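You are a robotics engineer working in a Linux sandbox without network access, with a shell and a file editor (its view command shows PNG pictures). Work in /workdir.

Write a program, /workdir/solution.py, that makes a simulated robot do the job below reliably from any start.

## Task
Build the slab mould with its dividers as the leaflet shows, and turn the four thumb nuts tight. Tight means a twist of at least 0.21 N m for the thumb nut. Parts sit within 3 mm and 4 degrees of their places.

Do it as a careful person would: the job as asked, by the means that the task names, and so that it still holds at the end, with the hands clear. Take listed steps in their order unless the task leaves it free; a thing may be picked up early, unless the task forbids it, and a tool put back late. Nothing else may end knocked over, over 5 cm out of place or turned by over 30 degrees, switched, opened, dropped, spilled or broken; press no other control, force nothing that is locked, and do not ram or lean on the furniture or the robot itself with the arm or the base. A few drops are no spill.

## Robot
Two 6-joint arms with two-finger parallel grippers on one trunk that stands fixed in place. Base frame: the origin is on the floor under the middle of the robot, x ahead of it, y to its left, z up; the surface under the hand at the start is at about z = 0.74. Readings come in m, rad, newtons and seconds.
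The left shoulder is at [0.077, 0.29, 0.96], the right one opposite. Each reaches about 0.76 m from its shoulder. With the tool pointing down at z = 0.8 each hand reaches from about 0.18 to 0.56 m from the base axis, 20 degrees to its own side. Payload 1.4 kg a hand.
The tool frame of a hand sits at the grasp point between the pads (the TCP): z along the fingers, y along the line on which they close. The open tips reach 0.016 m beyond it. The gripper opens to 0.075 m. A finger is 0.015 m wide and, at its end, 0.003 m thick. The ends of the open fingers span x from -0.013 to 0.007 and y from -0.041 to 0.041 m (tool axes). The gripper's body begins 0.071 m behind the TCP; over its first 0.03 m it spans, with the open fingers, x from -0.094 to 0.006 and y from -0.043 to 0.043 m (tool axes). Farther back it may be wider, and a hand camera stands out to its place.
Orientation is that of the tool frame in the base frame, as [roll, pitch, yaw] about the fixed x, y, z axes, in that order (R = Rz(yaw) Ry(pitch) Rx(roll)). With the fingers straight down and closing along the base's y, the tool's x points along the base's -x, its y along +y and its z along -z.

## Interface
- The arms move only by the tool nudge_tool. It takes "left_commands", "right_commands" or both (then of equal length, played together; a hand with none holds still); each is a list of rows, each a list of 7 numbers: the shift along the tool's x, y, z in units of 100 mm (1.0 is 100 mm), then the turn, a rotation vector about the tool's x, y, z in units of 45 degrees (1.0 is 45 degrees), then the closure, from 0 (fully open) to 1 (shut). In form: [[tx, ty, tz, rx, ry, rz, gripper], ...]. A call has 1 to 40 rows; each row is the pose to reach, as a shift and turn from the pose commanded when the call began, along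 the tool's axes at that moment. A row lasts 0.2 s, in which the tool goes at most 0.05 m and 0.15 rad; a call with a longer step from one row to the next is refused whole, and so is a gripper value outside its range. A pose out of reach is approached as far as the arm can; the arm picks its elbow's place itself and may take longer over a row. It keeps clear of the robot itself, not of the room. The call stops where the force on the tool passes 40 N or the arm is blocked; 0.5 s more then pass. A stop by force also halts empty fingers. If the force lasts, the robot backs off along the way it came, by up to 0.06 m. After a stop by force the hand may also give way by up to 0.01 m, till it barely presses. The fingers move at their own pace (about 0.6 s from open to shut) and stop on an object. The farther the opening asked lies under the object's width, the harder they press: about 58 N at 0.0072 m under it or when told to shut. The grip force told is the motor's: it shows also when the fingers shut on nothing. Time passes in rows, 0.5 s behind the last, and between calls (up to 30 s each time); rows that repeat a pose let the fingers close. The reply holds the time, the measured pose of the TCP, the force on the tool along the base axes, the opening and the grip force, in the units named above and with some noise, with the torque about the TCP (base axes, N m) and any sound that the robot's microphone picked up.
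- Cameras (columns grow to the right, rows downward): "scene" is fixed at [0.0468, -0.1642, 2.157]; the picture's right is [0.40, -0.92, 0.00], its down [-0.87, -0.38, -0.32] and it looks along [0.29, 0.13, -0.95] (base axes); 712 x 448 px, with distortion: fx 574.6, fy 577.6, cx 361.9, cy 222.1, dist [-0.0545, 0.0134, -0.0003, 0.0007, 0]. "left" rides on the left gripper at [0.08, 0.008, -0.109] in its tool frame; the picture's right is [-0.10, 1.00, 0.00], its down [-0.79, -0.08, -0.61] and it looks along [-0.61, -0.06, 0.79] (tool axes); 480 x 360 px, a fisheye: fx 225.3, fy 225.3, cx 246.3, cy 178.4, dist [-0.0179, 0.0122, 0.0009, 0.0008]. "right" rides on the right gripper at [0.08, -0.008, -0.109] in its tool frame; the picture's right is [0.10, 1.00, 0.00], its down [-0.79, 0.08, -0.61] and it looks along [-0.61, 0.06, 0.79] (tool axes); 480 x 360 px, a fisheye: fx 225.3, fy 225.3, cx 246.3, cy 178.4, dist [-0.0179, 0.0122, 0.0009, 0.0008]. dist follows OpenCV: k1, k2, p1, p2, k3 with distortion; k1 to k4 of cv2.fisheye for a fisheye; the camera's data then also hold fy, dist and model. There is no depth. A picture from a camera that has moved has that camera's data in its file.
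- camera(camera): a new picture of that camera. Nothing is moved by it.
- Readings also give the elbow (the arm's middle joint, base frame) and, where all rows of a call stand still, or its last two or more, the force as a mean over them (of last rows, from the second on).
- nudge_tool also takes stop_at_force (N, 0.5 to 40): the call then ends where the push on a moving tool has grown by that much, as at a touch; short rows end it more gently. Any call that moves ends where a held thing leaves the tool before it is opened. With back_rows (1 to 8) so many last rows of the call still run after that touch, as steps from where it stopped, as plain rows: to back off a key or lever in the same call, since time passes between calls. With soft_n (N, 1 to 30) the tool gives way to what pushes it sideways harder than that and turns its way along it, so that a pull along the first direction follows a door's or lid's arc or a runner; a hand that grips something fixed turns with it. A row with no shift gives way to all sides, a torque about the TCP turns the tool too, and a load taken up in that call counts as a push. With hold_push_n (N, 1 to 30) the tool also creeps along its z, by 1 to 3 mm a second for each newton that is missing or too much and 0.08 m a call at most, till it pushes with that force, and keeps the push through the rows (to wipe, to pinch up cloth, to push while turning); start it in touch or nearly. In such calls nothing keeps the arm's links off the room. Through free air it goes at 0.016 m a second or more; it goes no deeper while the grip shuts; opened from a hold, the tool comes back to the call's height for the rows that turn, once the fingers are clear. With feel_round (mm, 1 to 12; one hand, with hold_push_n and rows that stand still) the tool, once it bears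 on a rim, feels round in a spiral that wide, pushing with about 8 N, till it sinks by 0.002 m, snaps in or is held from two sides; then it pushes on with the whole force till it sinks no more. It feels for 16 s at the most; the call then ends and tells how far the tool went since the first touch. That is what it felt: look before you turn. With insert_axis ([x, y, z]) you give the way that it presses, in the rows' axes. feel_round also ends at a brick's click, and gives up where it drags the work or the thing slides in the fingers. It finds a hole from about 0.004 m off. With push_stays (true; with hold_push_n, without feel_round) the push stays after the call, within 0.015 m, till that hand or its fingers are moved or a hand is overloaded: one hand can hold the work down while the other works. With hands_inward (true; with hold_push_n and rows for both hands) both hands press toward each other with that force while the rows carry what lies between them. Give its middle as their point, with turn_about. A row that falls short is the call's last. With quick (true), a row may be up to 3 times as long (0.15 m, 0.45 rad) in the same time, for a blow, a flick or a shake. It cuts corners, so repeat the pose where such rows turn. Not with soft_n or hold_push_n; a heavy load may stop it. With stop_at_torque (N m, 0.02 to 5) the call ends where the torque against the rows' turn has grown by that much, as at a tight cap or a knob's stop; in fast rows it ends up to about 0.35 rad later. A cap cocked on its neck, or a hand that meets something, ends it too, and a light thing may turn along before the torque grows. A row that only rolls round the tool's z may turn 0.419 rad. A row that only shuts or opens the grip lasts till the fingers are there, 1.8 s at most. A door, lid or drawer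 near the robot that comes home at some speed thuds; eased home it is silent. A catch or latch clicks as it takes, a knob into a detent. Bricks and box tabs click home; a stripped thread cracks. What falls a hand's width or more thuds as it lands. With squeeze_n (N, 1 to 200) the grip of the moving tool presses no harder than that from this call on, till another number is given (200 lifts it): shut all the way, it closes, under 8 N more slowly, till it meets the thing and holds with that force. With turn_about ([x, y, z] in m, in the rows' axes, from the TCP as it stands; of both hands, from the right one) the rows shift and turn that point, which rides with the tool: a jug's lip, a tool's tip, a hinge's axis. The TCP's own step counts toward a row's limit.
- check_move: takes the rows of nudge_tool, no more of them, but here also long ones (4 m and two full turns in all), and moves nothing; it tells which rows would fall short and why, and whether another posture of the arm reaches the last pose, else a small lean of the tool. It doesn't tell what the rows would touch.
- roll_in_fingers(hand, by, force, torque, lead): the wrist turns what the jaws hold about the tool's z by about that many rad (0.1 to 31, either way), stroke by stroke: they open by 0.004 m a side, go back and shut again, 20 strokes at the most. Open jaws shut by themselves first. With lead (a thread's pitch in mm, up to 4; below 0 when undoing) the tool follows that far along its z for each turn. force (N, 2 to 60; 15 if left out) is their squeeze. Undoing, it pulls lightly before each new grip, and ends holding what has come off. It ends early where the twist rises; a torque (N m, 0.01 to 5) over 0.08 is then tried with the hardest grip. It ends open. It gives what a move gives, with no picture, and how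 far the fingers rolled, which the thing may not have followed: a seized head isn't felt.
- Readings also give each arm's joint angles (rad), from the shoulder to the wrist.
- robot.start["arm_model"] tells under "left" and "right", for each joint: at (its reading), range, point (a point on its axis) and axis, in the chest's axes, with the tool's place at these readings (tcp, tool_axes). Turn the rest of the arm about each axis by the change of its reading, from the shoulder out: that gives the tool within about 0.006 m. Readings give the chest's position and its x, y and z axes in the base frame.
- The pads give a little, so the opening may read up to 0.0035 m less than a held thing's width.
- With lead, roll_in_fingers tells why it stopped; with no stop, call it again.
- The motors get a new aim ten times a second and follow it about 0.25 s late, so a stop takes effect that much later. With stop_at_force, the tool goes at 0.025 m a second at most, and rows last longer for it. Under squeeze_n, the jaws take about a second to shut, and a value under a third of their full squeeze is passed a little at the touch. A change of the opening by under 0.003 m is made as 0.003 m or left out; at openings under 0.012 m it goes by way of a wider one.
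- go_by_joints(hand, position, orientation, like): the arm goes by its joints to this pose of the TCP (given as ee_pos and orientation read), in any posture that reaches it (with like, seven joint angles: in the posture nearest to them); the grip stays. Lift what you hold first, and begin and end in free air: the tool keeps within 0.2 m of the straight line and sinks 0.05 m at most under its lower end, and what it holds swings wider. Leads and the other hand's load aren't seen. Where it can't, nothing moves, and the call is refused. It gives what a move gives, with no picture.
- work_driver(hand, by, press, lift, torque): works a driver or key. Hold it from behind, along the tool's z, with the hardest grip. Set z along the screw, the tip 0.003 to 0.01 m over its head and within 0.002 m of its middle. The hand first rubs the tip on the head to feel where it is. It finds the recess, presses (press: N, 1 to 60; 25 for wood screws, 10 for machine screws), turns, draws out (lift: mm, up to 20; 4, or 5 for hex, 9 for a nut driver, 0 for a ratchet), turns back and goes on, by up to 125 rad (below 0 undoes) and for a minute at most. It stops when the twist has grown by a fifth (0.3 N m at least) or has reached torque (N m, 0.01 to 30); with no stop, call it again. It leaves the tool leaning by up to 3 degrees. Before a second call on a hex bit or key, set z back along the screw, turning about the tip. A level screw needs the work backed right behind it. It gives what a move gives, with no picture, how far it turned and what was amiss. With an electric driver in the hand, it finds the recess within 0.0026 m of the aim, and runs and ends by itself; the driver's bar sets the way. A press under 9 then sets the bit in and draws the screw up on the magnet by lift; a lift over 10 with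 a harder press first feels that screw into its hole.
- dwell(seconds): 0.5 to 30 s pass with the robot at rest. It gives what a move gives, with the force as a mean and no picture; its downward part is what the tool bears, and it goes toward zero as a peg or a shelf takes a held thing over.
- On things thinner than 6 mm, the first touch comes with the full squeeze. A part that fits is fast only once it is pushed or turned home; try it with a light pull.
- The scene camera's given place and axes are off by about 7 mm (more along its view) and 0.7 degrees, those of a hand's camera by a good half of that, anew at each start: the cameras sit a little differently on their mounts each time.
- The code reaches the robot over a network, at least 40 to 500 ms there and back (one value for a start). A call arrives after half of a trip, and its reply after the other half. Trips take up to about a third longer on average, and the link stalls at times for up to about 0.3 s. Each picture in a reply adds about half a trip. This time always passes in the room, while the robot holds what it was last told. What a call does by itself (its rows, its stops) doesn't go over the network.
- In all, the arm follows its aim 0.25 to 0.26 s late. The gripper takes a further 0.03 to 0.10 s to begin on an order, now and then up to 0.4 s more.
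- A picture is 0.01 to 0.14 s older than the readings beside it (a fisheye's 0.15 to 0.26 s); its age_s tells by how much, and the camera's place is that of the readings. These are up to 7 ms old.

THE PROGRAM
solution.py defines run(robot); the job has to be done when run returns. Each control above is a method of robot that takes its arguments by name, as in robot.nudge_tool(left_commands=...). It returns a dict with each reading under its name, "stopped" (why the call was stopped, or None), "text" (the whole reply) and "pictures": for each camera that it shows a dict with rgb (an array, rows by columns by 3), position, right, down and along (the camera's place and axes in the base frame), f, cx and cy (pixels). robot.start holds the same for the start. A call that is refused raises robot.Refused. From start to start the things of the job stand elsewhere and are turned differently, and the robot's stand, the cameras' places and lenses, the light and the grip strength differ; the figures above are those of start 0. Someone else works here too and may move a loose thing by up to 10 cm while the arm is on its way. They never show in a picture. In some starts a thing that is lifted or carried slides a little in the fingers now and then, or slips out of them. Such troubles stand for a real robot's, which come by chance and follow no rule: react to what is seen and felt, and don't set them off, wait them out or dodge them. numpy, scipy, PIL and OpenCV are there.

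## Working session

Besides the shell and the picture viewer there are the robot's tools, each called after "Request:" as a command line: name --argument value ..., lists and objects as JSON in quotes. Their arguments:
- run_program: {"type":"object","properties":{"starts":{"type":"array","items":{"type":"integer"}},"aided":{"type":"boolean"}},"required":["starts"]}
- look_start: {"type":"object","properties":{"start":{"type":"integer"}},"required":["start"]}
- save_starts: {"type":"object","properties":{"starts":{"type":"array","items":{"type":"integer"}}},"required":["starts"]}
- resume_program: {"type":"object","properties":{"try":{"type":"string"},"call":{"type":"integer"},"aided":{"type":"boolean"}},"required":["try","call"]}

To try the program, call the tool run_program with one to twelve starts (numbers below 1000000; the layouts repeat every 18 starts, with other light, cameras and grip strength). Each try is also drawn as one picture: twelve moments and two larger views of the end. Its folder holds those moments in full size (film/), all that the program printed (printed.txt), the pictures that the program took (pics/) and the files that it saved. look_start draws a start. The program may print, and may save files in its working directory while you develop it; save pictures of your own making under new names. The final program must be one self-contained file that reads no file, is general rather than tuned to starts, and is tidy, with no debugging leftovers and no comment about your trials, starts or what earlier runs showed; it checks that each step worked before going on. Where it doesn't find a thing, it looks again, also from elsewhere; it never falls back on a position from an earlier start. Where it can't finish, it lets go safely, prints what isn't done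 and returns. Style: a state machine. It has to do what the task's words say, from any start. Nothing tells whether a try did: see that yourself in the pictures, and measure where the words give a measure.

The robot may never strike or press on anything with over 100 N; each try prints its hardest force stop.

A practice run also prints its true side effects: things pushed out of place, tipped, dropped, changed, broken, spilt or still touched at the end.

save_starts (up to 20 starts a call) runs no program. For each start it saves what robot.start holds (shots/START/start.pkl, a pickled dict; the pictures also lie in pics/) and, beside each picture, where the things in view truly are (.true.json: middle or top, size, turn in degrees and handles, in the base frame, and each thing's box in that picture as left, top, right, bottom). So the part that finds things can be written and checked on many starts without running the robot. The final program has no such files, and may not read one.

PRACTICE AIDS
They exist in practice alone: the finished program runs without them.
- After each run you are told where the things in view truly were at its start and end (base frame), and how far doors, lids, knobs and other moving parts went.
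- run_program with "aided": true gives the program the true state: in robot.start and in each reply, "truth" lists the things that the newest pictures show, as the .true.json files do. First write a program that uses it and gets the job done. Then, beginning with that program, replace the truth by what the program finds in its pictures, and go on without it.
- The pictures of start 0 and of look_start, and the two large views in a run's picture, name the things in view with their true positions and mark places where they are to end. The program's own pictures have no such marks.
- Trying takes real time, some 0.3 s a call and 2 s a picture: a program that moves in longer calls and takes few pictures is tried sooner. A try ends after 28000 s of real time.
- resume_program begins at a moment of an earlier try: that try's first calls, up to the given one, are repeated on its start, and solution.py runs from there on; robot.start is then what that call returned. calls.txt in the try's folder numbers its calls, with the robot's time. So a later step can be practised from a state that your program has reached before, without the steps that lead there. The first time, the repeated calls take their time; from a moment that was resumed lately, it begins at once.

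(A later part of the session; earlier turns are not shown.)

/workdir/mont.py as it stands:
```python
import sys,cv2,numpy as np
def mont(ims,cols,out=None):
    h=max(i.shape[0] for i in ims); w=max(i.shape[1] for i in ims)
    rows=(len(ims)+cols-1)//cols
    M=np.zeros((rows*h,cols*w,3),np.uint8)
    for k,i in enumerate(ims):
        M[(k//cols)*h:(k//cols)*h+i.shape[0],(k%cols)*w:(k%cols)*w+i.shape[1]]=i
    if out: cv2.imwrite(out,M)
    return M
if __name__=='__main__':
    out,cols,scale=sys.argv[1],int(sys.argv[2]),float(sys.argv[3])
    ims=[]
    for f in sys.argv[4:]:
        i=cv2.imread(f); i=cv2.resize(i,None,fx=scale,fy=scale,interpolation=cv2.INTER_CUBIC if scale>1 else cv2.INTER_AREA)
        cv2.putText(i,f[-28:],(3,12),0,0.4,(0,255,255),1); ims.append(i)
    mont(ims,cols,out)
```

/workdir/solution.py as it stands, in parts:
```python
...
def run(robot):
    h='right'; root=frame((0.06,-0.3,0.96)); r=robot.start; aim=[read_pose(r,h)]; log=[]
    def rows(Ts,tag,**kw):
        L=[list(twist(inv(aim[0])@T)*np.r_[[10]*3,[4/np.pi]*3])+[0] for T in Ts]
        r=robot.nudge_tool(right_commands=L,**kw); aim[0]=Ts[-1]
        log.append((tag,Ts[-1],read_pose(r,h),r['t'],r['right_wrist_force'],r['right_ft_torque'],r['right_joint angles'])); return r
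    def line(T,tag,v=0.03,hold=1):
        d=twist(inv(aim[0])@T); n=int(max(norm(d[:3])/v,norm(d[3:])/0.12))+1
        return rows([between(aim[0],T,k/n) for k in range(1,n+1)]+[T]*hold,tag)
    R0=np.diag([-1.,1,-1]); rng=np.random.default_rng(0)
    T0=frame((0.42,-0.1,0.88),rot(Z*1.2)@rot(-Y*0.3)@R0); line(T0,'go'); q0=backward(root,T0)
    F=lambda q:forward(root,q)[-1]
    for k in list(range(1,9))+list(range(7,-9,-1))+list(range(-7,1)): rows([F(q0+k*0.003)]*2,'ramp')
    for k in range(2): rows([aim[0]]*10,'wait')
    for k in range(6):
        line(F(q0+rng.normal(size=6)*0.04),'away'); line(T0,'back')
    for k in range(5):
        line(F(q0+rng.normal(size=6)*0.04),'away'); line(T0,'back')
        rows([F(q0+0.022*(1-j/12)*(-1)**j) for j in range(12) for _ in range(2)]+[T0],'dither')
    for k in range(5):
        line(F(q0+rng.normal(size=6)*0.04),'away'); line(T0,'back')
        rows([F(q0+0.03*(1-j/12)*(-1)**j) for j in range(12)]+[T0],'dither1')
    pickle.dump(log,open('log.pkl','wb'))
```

```bash
cd /workdir; cat src/c_vision.py dev.py lib.py
```

```text
# ---------------------------------------------------------------- pictures

def ramp(value, low, high):
    return np.clip((value - low) / (high - low), 0, 1)


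class Picture:
    """One picture: its lens, its white-balanced pixels and how much each pixel looks like each part."""

    def __init__(self, data, white=None):
        self.f = np.array([data["f"], data["fy"]])
        self.centre = np.array([data["cx"], data["cy"]])
        self.dist = np.array(data["dist"], float)
        self.fisheye = data["model"] == "fisheye"
        axes = np.stack([data["right"], data["down"], data["along"]], 1)
        self.given = frame(data["position"], Rotation.from_matrix(axes).as_matrix())
        rgb = data["rgb"].astype(np.float32) + 1
        self.size = np.array(rgb.shape[1::-1])
        self.white = self.find_white(rgb, white)
        self.rgb = cv2.GaussianBlur(rgb, (0, 0), 0.5) / self.white
        self.maps = {}

    @staticmethod
    def find_white(rgb, known):
        pixels = cv2.GaussianBlur(rgb, (0, 0), 1.5)[::3, ::3].reshape(-1, 3)
        level = pixels.mean(1)
        cast = np.log(pixels / (1 if known is None else known))
        grey = (np.abs(cast - cast[:, 1:2]).max(1) < (0.45 if known is None else 0.12)) & (level > 15)
        grey &= level >= np.percentile(level[grey], 70 if known is None else 85)
        white = np.median(pixels[grey], 0)
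        return white if known is None else (known * white.mean() / known.mean()).astype(np.float32)

    def looks(self, colour):
        """For each pixel, from 0 to 1, whether it has this colour."""
        if not self.maps:
            r, g, b = cv2.split(cv2.GaussianBlur(self.rgb, (0, 0), 0.7))
            total = r + g + b + 0.02
            red, warm, level = (r - g) / total, (r + g - 2 * b) / total, total / 3
            self.maps = {
                "green": ramp(-red, 0.045, 0.085) * ramp(warm - 1.1 * red, -0.08, -0.02),
                "yellow": ramp(warm, 0.16, 0.34) * ramp(0.27 * warm - red, 0.0, 0.04),
                "blue": ramp(-warm, 0.12, 0.26) * ramp(1.4 * red - warm, -0.02, 0.05),
                "pink": ramp(red, 0.09, 0.2) * ramp(red - 1.1 * warm, -0.02, 0.06),
                "brown": (ramp(red, 0.035, 0.075) * ramp(warm - red, 0.0, 0.06) * ramp(red - 0.2 * warm, 0.0, 0.03)
                          * ramp(-level, -0.7, -0.55)),
                "black": ramp(-level, -0.55, -0.38) * ramp(-np.hypot(1.6 * red, 0.6 * warm), -0.15, -0.08)}
        return self.maps[colour]

    def project(self, points):
        x, y, z = np.moveaxis(points, -1, 0)
        k = self.dist
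        if self.fisheye:
            r = np.maximum(np.hypot(x, y), 1e-12)
            angle = np.arctan2(r, z)
            t = np.minimum(angle, 1.5) ** 2
            scale = angle * (1 + t * (k[0] + t * (k[1] + t * (k[2] + t * k[3])))) / r
            flat = np.stack([x * scale, y * scale], -1)
        else:
            x, y = x / np.maximum(z, 1e-3), y / np.maximum(z, 1e-3)
            t = x * x + y * y
            scale = 1 + t * (k[0] + t * (k[1] + t * k[4]))
            flat = np.stack([x * scale + 2 * k[2] * x * y + k[3] * (t + 2 * x * x),
                             y * scale + 2 * k[3] * x * y + k[2] * (t + 2 * y * y)], -1)
        return flat * self.f + self.centre

    def rays(self, pixels):
        pixels = np.asarray(pixels, float)
        flat = (pixels - self.centre) / self.f
        for _ in range(6):
            if self.fisheye:
                angle = np.maximum(norm(flat), 1e-9)[..., None]
                ray = np.concatenate([flat * np.sin(angle) / angle, np.cos(angle)], -1)
            else:
                ray = unit(np.concatenate([flat, np.ones_like(flat[..., :1])], -1))
            flat = flat + (pixels - self.project(ray)) / self.f
        return ray

    def inside(self, pixels, border=3):
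        ok = np.all((pixels > border) & (pixels < self.size - 1 - border), -1)
        return ok & (norm(pixels - self.centre) < LENS_CIRCLE - border) if self.fisheye else ok


def sample(image, pixels):
    pixels = np.asarray(pixels, np.float32)
    if pixels.ndim == 2:
        return sample(image, pixels[:, None])[:, 0]
    if not len(pixels):
        return np.zeros(pixels.shape[:2] + image.shape[2:], np.float32)
    return cv2.remap(image, pixels[..., 0], pixels[..., 1], cv2.INTER_LINEAR, borderMode=cv2.BORDER_REPLICATE)


# ---------------------------------------------------------------- fitting models to pictures

class Node:
    """A frame in a tree of frames, with a shape if it can be seen."""

    def __init__(self, T, parent=None, shape=None):
        self.T, self.parent, self.shape = T, parent, shape

    def world(self):
        return self.T if self.parent is None else self.parent.world() @ self.T

    def chain(self):
        return [self] + (self.parent.chain() if self.parent else [])

    def attach(self, parent):
        T = self.world()
        self.parent, self.T = parent, T if parent is None else inv(parent.world()) @ T


class View:
    """A picture, the frame of its camera and the pixels that the gripper hides."""

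    def __init__(self, picture, camera, hidden=None):
        self.picture, self.camera, self.own = picture, camera, []
        self.hidden = np.zeros(picture.rgb.shape[:2], np.float32) if hidden is None else hidden

    def pixels(self, points):
        return self.picture.project(apply(inv(self.camera.world()), points))

    def clear(self, pixels):
        return self.picture.inside(pixels) & (sample(self.hidden, pixels) < 0.5)

    def on_plane(self, pixels, height):
        T = self.camera.world()
        rays = self.picture.rays(pixels) @ T[:3, :3].T
        return T[:3, 3] + rays * ((height - T[2, 3]) / np.minimum(rays[..., 2:], -1e-6))


def first_hit(eye, points, bodies):
    """Along the lines from the eye to the points: the share of the way at which a body is met, and which."""
    share, which = np.full(len(points), np.inf), np.full(len(points), -1)
    rays = points - eye
    along = unit(rays)
    for i, body in enumerate(bodies):
        boxes = body.shape.boxes
        if not len(boxes):
            continue
        T = body.world()
        low, high = boxes[:, 0].min(0), boxes[:, 1].max(0)
        to_middle = apply(T, (low + high) / 2) - eye
        near = np.flatnonzero(to_middle @ to_middle - (along @ to_middle) ** 2 < norm(high - low) ** 2 / 4)
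        local = rays[near] @ T[:3, :3]
        slope = (1 / np.where(np.abs(local) < 1e-9, 1e-9, local))[:, None]
        rel = boxes - apply(inv(T), eye)
        a, b = rel[:, 0] * slope, rel[:, 1] * slope
        enter, leave = np.minimum(a, b).max(-1), np.maximum(a, b).min(-1)
        enter = np.where((enter < leave) & (enter > 0), enter, np.inf).min(1)
        closer = enter < share[near]
        share[near[closer]], which[near[closer]] = enter[closer], i
    return share, which


def visible_edges(view, body, bodies, creases=True):
    """The body's edge points in sight: place in the body, pixel, outward normal, and whether its colour ends there."""
    shape = body.shape
    camera = view.camera.world()
    T = inv(camera) @ body.world()
    points = apply(T, shape.points)
    sight = unit(points)
    normal_a, normal_b = shape.face_a @ T[:3, :3].T, shape.face_b @ T[:3, :3].T
    a, b = -np.sum(normal_a * sight, 1), -np.sum(normal_b * sight, 1)
    outline = (a > 0) != (b > 0)
    crease = (a > 0.1) & (b > 0.1) & (np.sum(normal_a * normal_b, 1) < 0.8) & creases
    pixels = view.picture.project(points)
    keep = np.flatnonzero((outline | crease) & (points[:, 2] > 0.01) & view.clear(pixels))
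    points, pixels, outline, sight = points[keep], pixels[keep], outline[keep], sight[keep]
    tangent = shape.tangent[keep] @ T[:3, :3].T
    side = unit(np.cross(tangent, sight))
    side *= np.sign(np.sum(side * (normal_a + normal_b)[keep], 1))[:, None]
    run = view.picture.project(points + tangent * MM) - pixels
    normal = unit(run[:, ::-1] * [1, -1])
    normal *= np.sign(np.sum(normal * (view.picture.project(points + side * MM) - pixels), 1))[:, None]
    distance = norm(points)
    step = side * (2 * distance / view.picture.f[0])[:, None]
    share, which = first_hit(camera[:3, 3], apply(camera, np.vstack([points, points + step])), bodies)
    n = len(points)
    slack = np.where(outline, 1.0, 1.5) * 2 * MM / distance
    seen = (share[:n] > 1 - slack) & (norm(run) > 0.12) & ~(outline & (share[n:] < 1 - 2 * slack))
    colours = np.array([other.shape.colour for other in bodies] + [""])
    border = outline & (colours[which[n:]] != shape.colour)
    seen &= border | creases
    return shape.points[keep][seen], pixels[seen], normal[seen], border[seen]


def find_edges(view, colour, pixels, normal, border, reach):
    """How far along each normal the picture shows the edge, in pixels, and how clearly (0 to 1)."""
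    step = 0.5 if reach <= 6 else 1.0
    pad = int(2.5 / step)
    offsets = np.arange(-int(reach / step) - pad, int(reach / step) + pad + 1) * step
    line = pixels[:, None] + offsets[:, None] * normal[:, None]
    across = normal[:, None, ::-1] * [1.2, -1.2]
    rgb = sum(sample(view.picture.rgb, line + k * across) for k in (-1, 0, 1)) / 3
    match = sum(sample(view.picture.looks(colour), line + k * across) for k in (-1, 0, 1)) / 3
    clear = view.picture.inside(line, 1) & (sample(view.hidden, line) < 0.5)

    def at(values, shift):
        k = pad + int(round(shift / step))
        return values[:, k:k + len(offsets) - 2 * pad]

    slope = norm(at(rgb, 1) - at(rgb, -1))
    contrast = slope / (norm(at(rgb, 0)) + 0.25)
    inner, outer = np.maximum(at(match, -2), at(match, -1)), np.minimum(at(match, 2), at(match, 1))
    gate = np.where(border[:, None], inner * (1 - 0.9 * outer), inner * at(match, 2))
    peak = np.zeros_like(slope, bool)
    peak[:, 1:-1] = (slope[:, 1:-1] >= slope[:, :-2]) & (slope[:, 1:-1] > slope[:, 2:])
    quality = peak * gate * ramp(contrast, 0.035, 0.12) * at(clear, -2) * at(clear, 2)
    offsets = offsets[pad:-pad]
    best = np.argmax(quality * (1 + np.minimum(contrast, 0.5)) * np.exp(-(offsets / reach) ** 2), 1)
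    rows, k = np.arange(len(best)), np.clip(best, 1, len(offsets) - 2)
    left, mid, right = slope[rows, k - 1], slope[rows, k], slope[rows, k + 1]
    fine = np.clip(0.5 * (right - left) / np.maximum(2 * mid - left - right, 1e-6), -0.5, 0.5)
    return offsets[k] + fine * step, quality[rows, best] * np.where(border, 1.0, 0.5)


def spread(shift, turn):
    """A prior's weights from its standard deviations in mm and degrees, along and about the frame's own axes."""
    return np.diag(1 / np.concatenate([np.broadcast_to(shift, 3) * MM, np.broadcast_to(turn, 3) * DEG]))


class Fit:
    """Moves the free frames until the edges of the watched bodies lie on the edges in the pictures."""

    def __init__(self, views, watched, bodies, free, reaches=(10, 6, 4, 2.5, 2.5)):
        self.free = {node: (i, node.T.copy(), weights) for i, (node, weights) in enumerate(free.items())}
        self.found, self.expected, self.marks = {}, {}, []
        for reach in reaches:
            self.marks = [self.measure(view, body, bodies, reach) for view in views for body in watched + view.own]
            for scale in (reach / 2, reach / 4, reach / 6):
                self.solve(max(scale, 0.5))
        for body in watched:
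            mine = [mark for mark in self.marks if mark[1] is body]
            self.expected[body] = sum(int(mark[6].sum()) for mark in mine)
            self.found[body] = sum(int(np.sum(mark[6] & (mark[5] > 0.3) & (np.abs(self.errors(mark)) < 1.0)))
                                   for mark in mine)

    @staticmethod
    def measure(view, body, bodies, reach):
        points, pixels, normal, border = visible_edges(view, body, bodies, creases=reach <= 4)
        offset, quality = find_edges(view, body.shape.colour, pixels, normal, border, reach)
        return view, body, points, pixels + offset[:, None] * normal, normal, quality, border

    @staticmethod
    def errors(mark):
        view, body, points, target, normal = mark[:5]
        return np.sum((target - view.pixels(apply(body.world(), points))) * normal, 1)

    def solve(self, scale):
        size = 6 * len(self.free)
        if not size:
            return
        H, g = np.zeros((size, size)), np.zeros(size)
        for node, (i, prior, weights) in self.free.items():
            H[6 * i:6 * i + 6, 6 * i:6 * i + 6] = weights.T @ weights
            g[6 * i:6 * i + 6] = -weights.T @ weights @ twist(inv(prior) @ node.T)
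        for view, body, points, target, normal, quality, _ in self.marks:
            moved = [(node, 1) for node in body.chain() if node not in view.camera.chain() and node in self.free]
            moved += [(node, -1) for node in view.camera.chain() if node not in body.chain() and node in self.free]
            if not moved or not len(points):
                continue
            world = apply(body.world(), points)
            pixels = view.pixels(world + np.vstack([np.zeros(3), np.eye(3) * 1e-5])[:, None])
            error = np.sum((target - pixels[0]) * normal, 1)
            gradient = np.sum((pixels[1:] - pixels[0]) * normal, -1).T / 1e-5
            J, columns = [], []
            for node, sign in moved:
                T = node.world()
                local = sign * gradient @ T[:3, :3]
                J += [local, np.cross(apply(inv(T), world), local)]
                columns += range(6 * self.free[node][0], 6 * self.free[node][0] + 6)
            J = np.hstack(J)
            weighted = J * (quality / (1 + (error / scale) ** 2) ** 2 / max(scale, 1.0) ** 2)[:, None]
            H[np.ix_(columns, columns)] += weighted.T @ J
            g[columns] += weighted.T @ error
        self.covariance = np.linalg.inv(H)
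        for node, change in zip(self.free, (self.covariance @ g).reshape(-1, 6)):
            node.T = node.T @ untwist(change)

    def support(self, body):
        """The share of the body's outline in sight that the pictures confirm."""
        return self.found[body] / max(self.expected[body], 8)

    def doubt(self, node):
        """Standard deviations of the frame's fitted place and turn."""
        i = self.free[node][0]
        return np.sqrt(np.diag(self.covariance)[6 * i:6 * i + 6])
import glob,pickle,json,sys,os
for _f in sorted(glob.glob('/workdir/src/*.py'),key=lambda f:f.replace('b_kit','b_t')):
    exec(compile(open(_f).read(),_f,'exec'),globals())
from mont import mont
def loadsnap(run,n,s='*'):
    f=glob.glob(f'/workdir/runs/{run:03d}_start{s}/snap{n:03d}_*.pkl')[0]; r,r0=pickle.load(open(f,'rb'))
    h=list(r['pictures'])[0]; return h,r['pictures'][h],r0
def draw(view,fit=None,bodies=None,scale=2,gamma=0.7):
    im=(np.clip(view.picture.rgb/1.3,0,1)**gamma*255)[...,::-1].astype('u1').copy()
    im[view.hidden>0.5]=(im[view.hidden>0.5]*np.array([1.3,0.9,0.8])).clip(0,255).astype('u1')
    im=cv2.resize(im,None,fx=scale,fy=scale,interpolation=cv2.INTER_CUBIC)
    def dot(p,c): cv2.circle(im,tuple(np.round(((p+0.5)*scale-0.5)*8).astype(int).tolist()),6,c,-1,cv2.LINE_AA,3)
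    if fit is not None:
        for m in fit.marks:
            if m[0] is not view or not len(m[2]): continue
            px=view.pixels(apply(m[1].world(),m[2])); e=Fit.errors(m)
            for p,q,ee,b in zip(px,m[5],e,m[6]):
                dot(p,((0,255,0) if b else (255,255,0)) if q>0.15 and abs(ee)<1 else ((0,0,255) if b else (255,0,255)))
    elif bodies:
        for b in bodies:
            for p in visible_edges(view,b,bodies)[1]: dot(p,(0,0,255))
    return im
import numpy as np, pickle
from scipy.spatial.transform import Rotation as Ro
def rot(w): return Ro.from_rotvec(w).as_matrix()
def rvec(R): return Ro.from_matrix(R).as_rotvec()
def Rz(a): return rot([0,0,a])
D=np.pi/180
R0=np.diag([-1.,1,-1])
def Rt(yaw,pitch=0,roll=0): return Rz(yaw*D)@rot([0,-pitch*D,0])@rot([roll*D,0,0])@R0
def wrap(a): return (a+np.pi)%(2*np.pi)-np.pi
def pose(r,h): return np.array(r[h+'_ee_pos']), Ro.from_euler('xyz',r[h+'_orientation']).as_matrix()
class Kin:
    def __init__(s,start,h):
        m=start['arm_model'][h]; c=np.array(start['chest position'])
        s.at=np.array(m['at']); s.P=np.array(m['point'])+c; s.A=np.array(m['axis'],float); s.rng=np.array(m['range'])
        s.tcp=np.array(m['tcp'])+c; s.Rm=Ro.from_matrix(np.array(m['tool_axes']).T).as_matrix()
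        P,A=s.P,s.A
        s.b=P[0,:2]; s.zs=P[1,2]
        W=P[6]+A[6]*((P[5]-P[6])@A[6]); s.w=s.Rm.T@(W-s.tcp)
        s.a1=np.linalg.norm(P[1,:2]-s.b); s.L1=np.linalg.norm(P[3]-P[1]); s.L2=np.linalg.norm(P[4]-P[3]); s.L3=np.linalg.norm(W-P[4])
        s.sg=np.ones(6); s.off=np.zeros(6); idx=[0,1,3,4,5,6]; s.idx=idx
        g0=s.geo(s.tcp,s.Rm)[0]
        for k,i in enumerate(idx):
            q=s.at.copy(); q[i]+=0.02; s.sg[k]=np.sign(wrap(s.geo(*s.fk(q))[0][k]-g0[k]))
        s.off=s.at[idx]-s.sg*g0
    def fk(s,q):
        p,R=s.tcp,s.Rm
        for i in range(6,-1,-1):
            if i==2: continue
            Q=rot(s.A[i]*(q[i]-s.at[i])); p=s.P[i]+Q@(p-s.P[i]); R=Q@R
        return p,R
    def geo(s,p,R):
        W=p+R@s.w; d=W[:2]-s.b; az=np.arctan2(d[1],d[0]); r=np.hypot(*d)
        Rl=Rz(-az)@R; z=Rl[:,2]
        gam=np.arctan2(z[0],-z[2]); lat=np.arcsin(z[1])
        u=r-s.a1-s.L3*np.sin(gam); v=W[2]-s.zs+s.L3*np.cos(gam); L=np.hypot(u,v)
        Lc=min(L,s.L1+s.L2-1e-6)
        al=np.arctan2(u,v)-np.arccos(np.clip((s.L1**2+Lc**2-s.L2**2)/(2*s.L1*Lc),-1,1))
        el=np.pi-np.arccos(np.clip((s.L1**2+s.L2**2-Lc**2)/(2*s.L1*s.L2),-1,1))
        e=np.array([-np.cos(gam),0,-np.sin(gam)]); x=Rl[:,0]
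        ro=np.arctan2(np.cross(e,x)@z,e@x)
        return np.array([az,al,el,np.pi-gam-al-el,lat,ro]),s.L1+s.L2-L
    def ik(s,p,R):
        g,sl=s.geo(np.array(p,float),R); q=s.sg*g+s.off; r=s.rng[s.idx]
        return q,sl,np.min(np.minimum(q-r[:,0],r[:,1]-q))
class Bot:
    def __init__(s,robot):
        s.robot=robot; s.r=robot.start
        st=robot.start if 'arm_model' in robot.start else pickle.load(open('/workdir/shots/0/start.pkl','rb'))
        s.k={h:Kin(st,h) for h in('left','right')}; s.g={h:(0 if s.r[h+'_gripper_width']>0.07 else 1) for h in s.k}; s.n=0
    def go(s,h,p,R=None,g=None,v=0.04,hold=0,**kw):
        p0,Rc=pose(s.r,h); p=np.array(p,float); R=Rc if R is None else R
        if g is not None: s.g[h]=g
        q,sl,m=s.k[h].ik(p,R)
        if sl<0 or m<0: print('UNREACH',h,p,round(sl,3),np.round(q,2)); return s.r
        d=Rc.T@(p-p0); w=rvec(Rc.T@R)
        n=int(max(np.linalg.norm(d)/v,np.linalg.norm(w)/0.13))+1
        rows=[list(d*10*k/n)+list(w/(np.pi/4)*k/n)+[s.g[h]] for k in range(1,n+1)]
        rows+=[rows[-1]]*hold
        r=s.r=s.robot.nudge_tool(**{h+'_commands':rows},**kw)
        pm,Rm=pose(r,h)
        print('go',h,np.round(p,3),'err',np.round((pm-p)*1e3,1),np.round(rvec(Rm@R.T)/D,2),r['stopped'],r['t'],'F',r[h+'_wrist_force'],'w',r[h+'_gripper_width'],r[h+'_gripper_force'])
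        return r
    def grip(s,h,g,**kw):
        s.g[h]=g; r=s.r=s.robot.nudge_tool(**{h+'_commands':[[0]*6+[g]]},**kw)
        print('grip',h,r[h+'_gripper_width'],r[h+'_gripper_force'],r[h+'_ee_pos'],r[h+'_wrist_force']); return r
    def snap(s,h):
        r=s.robot.camera(camera=h); s.n+=1
        pickle.dump((dict(r),dict(s.r)),open(f'snap{s.n:03d}_{h}.pkl','wb')); return r['pictures'][h]
```

```bash
cd /workdir; cat t3.py t6.py t2.py mont.py tr.py; python3 tr.py
```

```text
from t2 import *
from lib import Kin
from scipy.optimize import least_squares
np.set_printoptions(linewidth=200,suppress=True)
def joints(k,q):
    """axes and points of joints in world, tool frame"""
    T=np.eye(4); P=[];A=[]
    for i in k.idx:
        P.append(apply(T,k.P[i])); A.append(T[:3,:3]@k.A[i]); T=T@turned(np.eye(4),k.A[i]*(q[i]-k.at[i]),k.P[i])
    return np.array(P),np.array(A),T@frame(k.tcp,k.Rm)
def grav(P,A,T):
    ms=[(1.5,P[2],2),(0.9,P[3],3),(0.4,apply(T,[-0.044,0,-0.1665]),4),(0.9,apply(T,[-0.035,0,-0.09]),6)]
    return np.array([sum(m*np.cross(c-P[j],[0,0,-9.81])@A[j] for m,c,n in ms if j<n) for j in range(6)])
def design(k,r,h,sg):
    q=np.array(r[h+'_joint angles']); P,A,T=joints(k,q); T=readT(r,h); g=grav(P,A,T)
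    J=np.vstack([np.cross(A,T[:3,3]-P).T,A.T]); R=T[:3,:3]
    E=np.zeros((6,6)); E[:3,:3]=R; E[3:,3:]=R
    return dict(off=J,sag=J*g,tool=E,back=J*sg,base=np.block([[np.eye(3),np.cross(np.eye(3),T[:3,3]-P[0]).T],[np.zeros((3,3)),np.eye(3)]]),scale=J*(q[k.idx]-np.array([0,0.8,1.2,1,1.57,0])),gs=J*np.tanh(g/0.1)),T
PRI=dict(off=np.ones(6)*3*DEG,sag=np.array([1e-6,.3,.3,1,1,1])*DEG,tool=np.r_[[4*MM]*3,[1*DEG]*3],back=np.ones(6)*0.5*DEG,base=np.r_[[3*MM]*3,[0.5*DEG]*3],scale=np.ones(6)*0.02,gs=np.ones(6)*0.5*DEG)
SG=np.r_[[1*MM]*3,[0.3*DEG]*3]
def calib(rows,keys):
    M=np.array([np.hstack([d[k] for k in keys]) for d,T,Tt in rows]); pri=np.concatenate([PRI[k] for k in keys])
    y=np.array([np.r_[Tt[:3,3]-T[:3,3],rotvec(Tt[:3,:3]@T[:3,:3].T)] for d,T,Tt in rows]); w=np.ones(len(rows))
    for it in range(15):
        A=(M/SG[:,None]*w[:,None,None]).reshape(-1,len(pri)); b=(y/SG*w[:,None]).ravel()
        x=np.linalg.solve(A.T@A+np.diag(pri**-2.),A.T@b); e=y-M@x; w=1/np.sqrt(1+(norm(e/SG)/3)**2)
    return x,e,M@x
if __name__=='__main__':
  out=pickle.load(open('cal0.pkl','rb')); res={}
  for s in (3,13):
    st=pickle.load(open(f'shots/{s}/start.pkl','rb')); B=world(s); views=[]
    for b in B:
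        if b.shape.name=='end wall' and s==3 and b.T[0,3]<0.62: b.T=b.T@planar(0,0,0,np.pi)
    for h in ('left','right'):
        k=Kin(st,h); rows=[]; last=None; vs=[]
        for n,hh,Tt in out[s]:
            if hh!=h: continue
            _,d,r=loadsnap(5,n,s); q=np.array(r[h+'_joint angles'])[k.idx]
            sg=np.zeros(6) if last is None or (h=='left' and len(rows)>=24) else np.sign(q-last); last=q
            D_,T=design(k,r,h,sg); rows.append([D_,T,Tt]); P=Picture(d); tool=Node(Tt); cam=Node(inv(T)@P.given,tool)
            vs.append(View(P,cam,crude_mask(P,cam.T,r[h+'_gripper_width'])))
        for it in range(2):
            x,e,pred=calib(rows,['off','sag','tool'])
            for row,v,p in zip(rows,vs,pred):
                tool=v.camera.parent; tool.T=frame(row[1][:3,3]+p[:3],rot(p[3:])@row[1][:3,:3])
                Fit([v],[b for b in B if b.shape.name!='thumb nut'],B,{tool:spread(10,4)}); row[2]=tool.T.copy()
        views.append((h,rows,vs))
    allv=[v for _,_,vs in views for v in vs]; W=[b for b in B if b.shape.name!='thumb nut']
    free={v.camera.parent:spread(10,4) for v in allv}; free.update({b:spread((.5,.5,.05),(.1,.1,.5)) for b in W})
    f=Fit(allv,W,B,free,(4,2.5,2.5)); print([round(f.support(b),2) for b in W])
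    for h,rows,vs in views:
        for row,v in zip(rows,vs): row[2]=v.camera.parent.T
        for keys in (['off','tool'],['off','sag','tool'],['off','sag','tool','back'],['off','sag','tool','back','base'],['off','sag','tool','back','scale'],['off','sag','tool','back','gs']):
            x,e,_=calib(rows,keys); print(s,h,keys,(np.median(np.abs(e),0)*1.48/np.r_[[MM]*3,[DEG]*3]).round(2))
        x,e,_=calib(rows,['off','sag','tool','back','scale'])
        print((x/DEG).reshape(-1,6).round(2)[[0,1,3,4]],(x[12:15]/MM).round(1),(x[15:18]/DEG).round(2))
    res[s]=(B,views)
  pickle.dump(res,open('cal1.pkl','wb'))
from dims import *
from t2 import readT
K0=dict(K); G=[]
def add(v,tool,w):
    v.w=w; v.tool=tool
for s in range(18):
    st=pickle.load(open(f'shots/{s}/start.pkl','rb'))
    for h in ('left','right'):
        items=[(st['pictures'][h],st)]
        if s in (3,13): items+=[(d,r) for hh,d,r in (loadsnap(5,n,s) for n in range(2,58)) if hh==h][:15]
        if s==0 and h=='right': items+=[loadsnap(4,n,0)[1:] for n in (1,2,3,4)]
        P=Picture(items[0][0]); cam=Node(inv(readT(st,h))@P.given); V=[]
        for d,r in items:
            v=View(Picture(d),cam); w=r[h+'_gripper_width']; v.own=[Node(frame((0,k*w/2,0)),None,KIT[f'finger{k}']) for k in (-1,1)]; v.w=w; V.append(v)
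        G.append((s,h,cam,cam.T.copy(),V))
keys=[k for k in K if k[0] in 'fi' and k[1] in 'xyz' and k[2].isdigit() and k not in('iy0',)]
for it in range(7):
    kit=make_kit(K); fits=[]
    for s,h,cam,T0,V in G:
        for v in V:
            for b in v.own: b.shape=kit[b.shape.name]
        cam.T=T0.copy(); fits.append(Fit(V,[],[],{cam:spread(2.5,0.3)},(12,8,5,3,2.5)))
    o=dimfit(fits,keys,3.0,K0)
print(o)
E_=np.array([np.r_[(cam.T[:3,3]-T0[:3,3])/MM,rotvec(cam.T[:3,:3]@T0[:3,:3].T)/DEG] for s,h,cam,T0,V in G]); print(E_.mean(0).round(2),E_.std(0).round(2)); print(E_[[6,7,26,27]].round(2))
mont([draw(G[i][4][j],fits[i],scale=3)[400:900,200:1250] for i,j in ((7,1),(7,2),(7,3),(0,0))],2,'v/a.png'); pickle.dump(K,open('K.pkl','wb'))
from dev import *
from tr import truth
NM={'slab mould base':'base','grooved end wall':'end wall'}
def world(s):
    B=[]
    for t in truth(s):
        n=NM.get(t['name'],t['name']); B.append(Node(planar(*t['centre'][:2],t['foot_top_z'][0],t['yaw']*DEG),None,KIT[n]))
    return B
def readT(r,h): return frame(r[h+'_ee_pos'],Rotation.from_euler('xyz',r[h+'_orientation']).as_matrix())
def crude_mask(P,mount,w):
    m=np.zeros((360,480),np.uint8); C=inv(mount)
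    for s in(-1,1):
        pts=np.array([(8,0,10),(8,4,10),(-12,0,10),(8,25,-60),(8,25,-78),(8,0,-78),(-55,0,-60)],float)*MM; pts[:,1]=s*(pts[:,1]+w/2)
        cv2.fillConvexPoly(m,cv2.convexHull(P.project(apply(C,pts)).astype('i4')),1)
    m[268:,90:400]=1
    return cv2.dilate(m,np.ones((13,13),'u1')).astype('f4')
if __name__=='__main__':
  import time
  out={}
  for s in (3,13):
    B=world(s); ims=[]; base=[b for b in B if b.shape.name=='base'][0]; data=[]
    for n in range(2,len(glob.glob(f'runs/005_start{s}/snap*'))-4):
        h,d,r=loadsnap(5,n,s); t0=time.time(); P=Picture(d); T=readT(r,h)
        tool=Node(T.copy()); cam=Node(inv(T)@P.given,tool); v=View(P,cam,crude_mask(P,cam.T,r[h+'_gripper_width']))
        Fit([v],[base],B,{tool:spread(10,4)},(30,20,12,8))
        f=Fit([v],[b for b in B if b.shape.name!='thumb nut'],B,{tool:spread(10,4)})
        e=twist(tool.T@inv(T)); e[:3]=tool.T[:3,3]-T[:3,3]
        if n%4==0: print(s,n,h,(e[:3]/MM).round(1),(e[3:]/DEG).round(2),round(f.support(base),2),f.expected[base],round(time.time()-t0,2))
        if n in (5,12,26,29,40,45): ims.append(draw(v,f))
        data.append((n,h,tool.T.copy()))
    out[s]=data
    mont(ims[:4],2,f'v/a{s}.png')
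  pickle.dump(out,open('cal0.pkl','wb'))
import sys,cv2,numpy as np
def mont(ims,cols,out=None):
    h=max(i.shape[0] for i in ims); w=max(i.shape[1] for i in ims)
    rows=(len(ims)+cols-1)//cols
    M=np.zeros((rows*h,cols*w,3),np.uint8)
    for k,i in enumerate(ims):
        M[(k//cols)*h:(k//cols)*h+i.shape[0],(k%cols)*w:(k%cols)*w+i.shape[1]]=i
    if out: cv2.imwrite(out,M)
    return M
if __name__=='__main__':
    out,cols,scale=sys.argv[1],int(sys.argv[2]),float(sys.argv[3])
    ims=[]
    for f in sys.argv[4:]:
        i=cv2.imread(f); i=cv2.resize(i,None,fx=scale,fy=scale,interpolation=cv2.INTER_CUBIC if scale>1 else cv2.INTER_AREA)
        cv2.putText(i,f[-28:],(3,12),0,0.4,(0,255,255),1); ims.append(i)
    mont(ims,cols,out)
import json,numpy as np
def truth(s):
    out=[]
    for c in ['scene','left','right']:
        for t in json.load(open(f'/workdir/shots/{s}/pics/000_{c}.true.json'))['things']:
            if not any(o['name']==t['name'] and o['centre']==t['centre'] for o in out): out.append(t)
    return sorted(out,key=lambda t:(t['name'],t['centre']))
if __name__=='__main__':
  for s in range(18):
    T=truth(s)
    print('---',s)
    for n in sorted(set(t['name'] for t in T)):
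        print('  ',n[:12].ljust(12),' '.join(f"({t['centre'][0]:.3f},{t['centre'][1]:.3f},{t['yaw']:.0f})" for t in T if t['name']==n), set((tuple(t['size']),tuple(t['foot_top_z'])) for t in T if t['name']==n) if s<3 else '')
--- 0
   clamp bar    (0.591,-0.007,-89) (0.628,0.000,-90) {((0.248, 0.018, 0.012), (0.74, 0.752))}
   grooved end  (0.522,0.196,170) (0.570,0.300,-179) {((0.176, 0.023, 0.045), (0.74, 0.785))}
   long divider (0.520,-0.267,-69) (0.562,-0.251,-69) {((0.205, 0.004, 0.045), (0.746, 0.791))}
   short divide (0.339,0.177,-7) (0.344,0.216,-7) (0.348,0.256,-7) (0.353,0.296,-7) {((0.139, 0.004, 0.045), (0.746, 0.791))}
   side wall    (0.437,-0.300,-69) (0.479,-0.284,-69) {((0.205, 0.008, 0.045), (0.746, 0.791))}
   slab mould b (0.457,-0.002,-90) {((0.262, 0.19, 0.089), (0.74, 0.829))}
   thumb nut    (0.248,-0.136,-173) (0.279,-0.025,-43) (0.304,-0.233,-83) {((0.028, 0.028, 0.016), (0.74, 0.756))}
--- 1
   clamp bar    (0.679,-0.103,-96) (0.728,-0.100,-90) {((0.248, 0.018, 0.012), (0.74, 0.752))}
   grooved end  (0.647,0.099,151) (0.776,0.193,-170) {((0.176, 0.023, 0.045), (0.74, 0.785))}
   long divider (0.559,-0.402,-94) (0.604,-0.405,-94) {((0.205, 0.004, 0.045), (0.746, 0.791))}
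   short divide (0.458,0.200,7) (0.462,0.161,7) (0.467,0.121,7) (0.472,0.081,7) {((0.139, 0.004, 0.045), (0.746, 0.791))}
   side wall    (0.469,-0.396,-94) (0.514,-0.399,-94) {((0.205, 0.008, 0.045), (0.746, 0.791))}
   slab mould b (0.542,-0.108,-89) {((0.262, 0.19, 0.089), (0.74, 0.829))}
   thumb nut    (0.354,0.220,68) (0.400,-0.046,-148) (0.411,-0.114,-80) {((0.028, 0.028, 0.016), (0.74, 0.756))}
--- 2
   clamp bar    (0.621,0.078,93) (0.674,-0.013,-91) {((0.248, 0.018, 0.012), (0.74, 0.752))}
   grooved end  (0.548,0.250,-90) (0.683,0.295,12) {((0.176, 0.023, 0.045), (0.74, 0.785))}
   long divider (0.599,-0.304,-122) (0.637,-0.328,-122) {((0.205, 0.004, 0.045), (0.746, 0.791))}
   short divide (0.370,0.197,-5) (0.373,0.237,-5) (0.376,0.277,-5) (0.380,0.317,-5) {((0.139, 0.004, 0.045), (0.746, 0.791))}
   side wall    (0.523,-0.257,-122) (0.561,-0.281,-122) {((0.205, 0.008, 0.045), (0.746, 0.791))}
   slab mould b (0.495,0.000,-90) {((0.262, 0.19, 0.089), (0.74, 0.829))}
   thumb nut    (0.355,-0.095,40) (0.425,-0.290,-26) (0.493,0.228,18) {((0.028, 0.028, 0.016), (0.74, 0.756))}
--- 3
   clamp bar    (0.630,-0.125,-94) (0.678,-0.100,-90) 
   grooved end  (0.597,0.134,-99) (0.658,0.155,83) 
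   long divider (0.521,-0.378,-65) (0.562,-0.359,-65) 
   short divide (0.376,0.200,3) (0.378,0.160,3) (0.380,0.120,3) (0.382,0.080,3) 
   side wall    (0.440,-0.417,-65) (0.480,-0.398,-65) 
   slab mould b (0.500,-0.104,-91) 
   thumb nut    (0.324,-0.212,115) (0.324,-0.071,100) (0.538,0.197,-79) 
--- 4
   clamp bar    (0.669,-0.335,-64) (0.728,-0.050,-90) 
   grooved end  (0.585,0.187,-94) (0.776,0.237,177) 
   long divider (0.492,-0.345,-69) (0.534,-0.329,-69) 
   short divide (0.468,0.150,-1) (0.469,0.190,-1) (0.470,0.230,-1) (0.471,0.270,-1) 
   side wall    (0.408,-0.376,-69) (0.450,-0.361,-69) 
   slab mould b (0.508,-0.059,-91) 
   thumb nut    (0.360,0.030,46) (0.368,-0.199,166) (0.369,-0.091,-23) 
--- 5
   clamp bar    (0.689,0.061,-93) (0.728,0.100,-90) 
   grooved end  (0.599,0.352,-106) (0.716,0.345,-89) 
   long divider (0.596,-0.183,-92) (0.641,-0.185,-92) 
   short divide (0.450,0.411,14) (0.459,0.372,14) (0.469,0.333,14) (0.479,0.294,14) 
   side wall    (0.506,-0.181,-92) (0.551,-0.182,-92) 
   slab mould b (0.543,0.105,-84) 
   thumb nut    (0.374,0.117,157) (0.384,-0.074,-57) (0.398,-0.132,53) 
--- 6
   clamp bar    (0.584,-0.069,-87) (0.628,-0.050,-90) 
   grooved end  (0.382,0.299,-1) (0.552,0.209,-176) 
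   long divider (0.391,-0.344,-83) (0.436,-0.338,-83) 
   short divide (0.355,0.130,0) (0.355,0.170,0) (0.355,0.210,0) (0.355,0.250,0) 
   side wall    (0.302,-0.355,-83) (0.347,-0.349,-83) 
   slab mould b (0.454,-0.035,-89) 
   thumb nut    (0.258,-0.144,-1) (0.296,-0.083,-56) (0.315,-0.179,-77) 
--- 7
   clamp bar    (0.630,0.072,-84) (0.678,0.050,-90) 
   grooved end  (0.554,0.303,-90) (0.631,0.311,-77) 
   long divider (0.531,-0.253,-100) (0.575,-0.260,-100) 
   short divide (0.405,0.239,-21) (0.420,0.276,-21) (0.434,0.313,-21) (0.449,0.350,-21) 
   side wall    (0.442,-0.238,-100) (0.487,-0.245,-100) 
   slab mould b (0.490,0.047,-92) 
   thumb nut    (0.335,-0.140,-81) (0.336,0.031,-72) (0.339,-0.040,105) 
--- 8
   clamp bar    (0.686,-0.119,-93) (0.728,-0.100,-90) 
   grooved end  (0.582,0.127,-64) (0.792,0.201,17) 
   long divider (0.542,-0.400,-95) (0.587,-0.404,-95) 
   short divide (0.432,0.206,2) (0.433,0.166,2) (0.434,0.126,2) (0.435,0.086,2) 
   side wall    (0.452,-0.392,-95) (0.497,-0.396,-95) 
   slab mould b (0.551,-0.114,-87) 
   thumb nut    (0.382,-0.330,-67) (0.392,-0.074,-67) (0.413,-0.247,-173) 
--- 9
   clamp bar    (0.630,-0.050,-90) (0.678,-0.050,-90) 
   grooved end  (0.550,0.196,-87) (0.620,0.204,-87) 
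   long divider (0.562,-0.348,-115) (0.603,-0.367,-115) 
   short divide (0.409,0.134,-20) (0.423,0.171,-20) (0.436,0.209,-20) (0.450,0.247,-20) 
   side wall    (0.480,-0.311,-115) (0.521,-0.330,-115) 
   slab mould b (0.498,-0.059,-96) 
   thumb nut    (0.324,-0.100,-87) (0.341,-0.055,-93) (0.351,0.007,46) 
--- 10
   clamp bar    (0.638,-0.053,-90) (0.678,-0.050,-90) 
   grooved end  (0.509,0.201,-97) (0.708,0.215,173) 
   long divider (0.518,-0.304,-86) (0.563,-0.301,-86) 
   short divide (0.395,0.261,1) (0.396,0.181,1) (0.396,0.221,1) (0.397,0.141,1) 
   side wall    (0.428,-0.311,-86) (0.473,-0.308,-86) 
   slab mould b (0.486,-0.046,-87) 
   thumb nut    (0.323,-0.124,-117) (0.345,-0.060,108) (0.671,-0.215,88) 
--- 11
   clamp bar    (0.556,0.089,-92) (0.605,0.110,-92) 
   grooved end  (0.525,0.350,69) (0.601,0.352,94) 
   long divider (0.410,-0.200,-91) (0.455,-0.201,-91) 
   short divide (0.368,0.284,-3) (0.370,0.324,-3) (0.373,0.364,-3) (0.375,0.404,-3) 
   side wall    (0.320,-0.197,-91) (0.365,-0.198,-91) 
   slab mould b (0.417,0.088,-92) 
   thumb nut    (0.268,0.372,179) (0.270,0.205,-141) (0.278,-0.096,39) 
--- 12
   clamp bar    (0.639,-0.104,-89) (0.678,-0.100,-90) 
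   grooved end  (0.556,0.137,-83) (0.653,0.136,-100) 
   long divider (0.506,-0.378,-91) (0.551,-0.378,-91) 
   short divide (0.424,0.096,0) (0.424,0.136,0) (0.424,0.176,0) (0.424,0.216,0) 
   side wall    (0.416,-0.377,-91) (0.461,-0.377,-91) 
   slab mould b (0.507,-0.114,-90) 
   thumb nut    (0.333,-0.140,-12) (0.346,-0.203,-23) (0.365,-0.075,-151) 
--- 13
   clamp bar    (0.582,-0.006,-87) (0.628,0.000,-90) 
   grooved end  (0.498,0.250,-90) (0.576,0.245,-81) 
   long divider (0.440,-0.297,-87) (0.485,-0.295,-87) 
   short divide (0.338,0.164,-5) (0.341,0.204,-5) (0.345,0.244,-5) (0.348,0.284,-5) 
   side wall    (0.351,-0.303,-87) (0.395,-0.300,-87) 
   slab mould b (0.453,-0.007,-88) 
   thumb nut    (0.273,-0.008,-25) (0.296,-0.224,-173) (0.452,0.318,-92) 
--- 14
   clamp bar    (0.632,-0.052,-89) (0.678,-0.050,-90) 
   grooved end  (0.554,0.188,-88) (0.625,0.205,-93) 
   long divider (0.577,-0.325,-70) (0.619,-0.309,-70) 
   short divide (0.404,0.136,-2) (0.406,0.176,-2) (0.407,0.216,-2) (0.409,0.256,-2) 
   side wall    (0.493,-0.356,-70) (0.535,-0.340,-70) 
   slab mould b (0.495,-0.050,-90) 
   thumb nut    (0.352,-0.005,8) (0.355,0.082,-147) (0.424,-0.356,-90) 
--- 15
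   clamp bar    (0.670,-0.117,-88) (0.728,-0.100,-90) 
   grooved end  (0.631,0.147,-92) (0.680,0.128,-88) 
   long divider (0.566,-0.405,-92) (0.611,-0.406,-92) 
   short divide (0.468,0.091,-10) (0.475,0.131,-10) (0.481,0.170,-10) (0.488,0.210,-10) 
   side wall    (0.476,-0.402,-92) (0.521,-0.404,-92) 
   slab mould b (0.545,-0.100,-90) 
   thumb nut    (0.396,-0.247,-7) (0.412,0.003,-48) (0.424,-0.304,-162) 
--- 16
   clamp bar    (0.639,-0.115,-89) (0.678,-0.100,-90) 
   grooved end  (0.541,0.129,-105) (0.641,0.153,-101) 
   long divider (0.578,-0.386,-78) (0.622,-0.377,-78) 
   short divide (0.387,0.192,4) (0.389,0.153,4) (0.392,0.113,4) (0.394,0.073,4) 
   side wall    (0.490,-0.405,-78) (0.534,-0.396,-78) 
   slab mould b (0.508,-0.114,-90) 
   thumb nut    (0.336,-0.322,73) (0.360,-0.267,8) (0.371,-0.193,92) 
--- 17
   clamp bar    (0.680,-0.050,-90) (0.717,-0.110,91) 
   grooved end  (0.578,0.195,-94) (0.690,0.187,-89) 
   long divider (0.589,-0.324,-74) (0.632,-0.312,-74) 
   short divide (0.447,0.272,3) (0.449,0.232,3) (0.451,0.192,3) (0.452,0.152,3) 
   side wall    (0.503,-0.349,-74) (0.546,-0.337,-74) 
   slab mould b (0.553,-0.043,-88) 
   thumb nut    (0.374,-0.233,159) (0.380,-0.108,148) (0.417,0.051,-64) 
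```

View /workdir/start0/pics/000_scene.png

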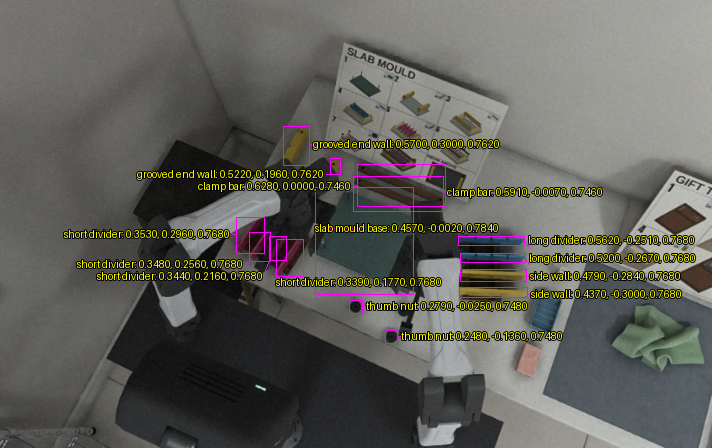

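```bash
cd /workdir; sed -i 's/0.03\*(1-j\/12)/0.02*(1-j\/12)/' solution.py; sed -i 's/    for k in range(2): rows(\[aim\[0\]\]\*10,.wait.)/    import atexit\n&/' solution.py; tail -12 solution.py; ls v | head -50
```

```text
    for k in list(range(1,9))+list(range(7,-9,-1))+list(range(-7,1)): rows([F(q0+k*0.003)]*2,'ramp')
    import atexit
    for k in range(2): rows([aim[0]]*10,'wait')
    for k in range(6):
        line(F(q0+rng.normal(size=6)*0.04),'away'); line(T0,'back')
    for k in range(5):
        line(F(q0+rng.normal(size=6)*0.04),'away'); line(T0,'back')
        rows([F(q0+0.022*(1-j/12)*(-1)**j) for j in range(12) for _ in range(2)]+[T0],'dither')
    for k in range(5):
        line(F(q0+rng.normal(size=6)*0.04),'away'); line(T0,'back')
        rows([F(q0+0.02*(1-j/12)*(-1)**j) for j in range(12)]+[T0],'dither1')
    pickle.dump(log,open('log.pkl','wb'))
a.png
a13.png
a3.png
b.png
```

Request:
run_program --starts '[13]' --aided true

```text
start 13: the program ran to its end; ended at 117 s after 77 calls; force stops 0; side effects: none; picture: runs/009_start13/film.png
truly, at the start (base frame, m): slab mould base middle [0.453, -0.007, 0.784], turned -88.0 degrees; grooved end wall middle [0.498, 0.25, 0.762], turned -90.0 degrees; side wall middle [0.351, -0.303, 0.768], turned -87.0 degrees; long divider middle [0.44, -0.297, 0.768], turned -87.0 degrees; clamp bar middle [0.582, -0.006, 0.746], turned -87.0 degrees; grooved end wall middle [0.576, 0.245, 0.762], turned -81.0 degrees; side wall middle [0.395, -0.3, 0.768], turned -87.0 degrees; long divider middle [0.485, -0.295, 0.768], turned -87.0 degrees; clamp bar middle [0.628, 0.0, 0.746], turned -90.0 degrees; short divider middle [0.348, 0.284, 0.768], turned -5.0 degrees; short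 divider middle [0.345, 0.244, 0.768], turned -5.0 degrees; short divider middle [0.341, 0.204, 0.768], turned -5.0 degrees; short divider middle [0.338, 0.164, 0.768], turned -5.0 degrees; thumb nut middle [0.452, 0.318, 0.748], turned -92.0 degrees; thumb nut middle [0.273, -0.008, 0.748], turned -25.0 degrees; thumb nut middle [0.296, -0.224, 0.748], turned -173.0 degrees
truly, at the end (base frame, m): slab mould base middle [0.453, -0.007, 0.784], turned -88.0 degrees; grooved end wall middle [0.498, 0.25, 0.762], turned -90.0 degrees; side wall middle [0.351, -0.303, 0.768], turned -87.0 degrees; long divider middle [0.44, -0.297, 0.768], turned -87.0 degrees; clamp bar middle [0.582, -0.006, 0.746], turned -87.0 degrees; grooved end wall middle [0.576, 0.245, 0.762], turned -81.0 degrees; side wall middle [0.395, -0.3, 0.768], turned -87.0 degrees; long divider middle [0.485, -0.295, 0.768], turned -87.0 degrees; clamp bar middle [0.628, 0.0, 0.746], turned -90.0 degrees; short divider middle [0.348, 0.284, 0.768], turned -5.0 degrees; short divider middle [0.345, 0.244, 0.768], turned -5.0 degrees; short divider middle [0.341, 0.204, 0.768], turned -5.0 degrees; short divider middle [0.338, 0.164, 0.768], turned -5.0 degrees; thumb nut middle [0.452, 0.318, 0.748], turned -92.0 degrees; thumb nut middle [0.273, -0.008, 0.748], turned -25.0 degrees; thumb nut middle [0.296, -0.224, 0.748], turned -173.0 degrees
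```

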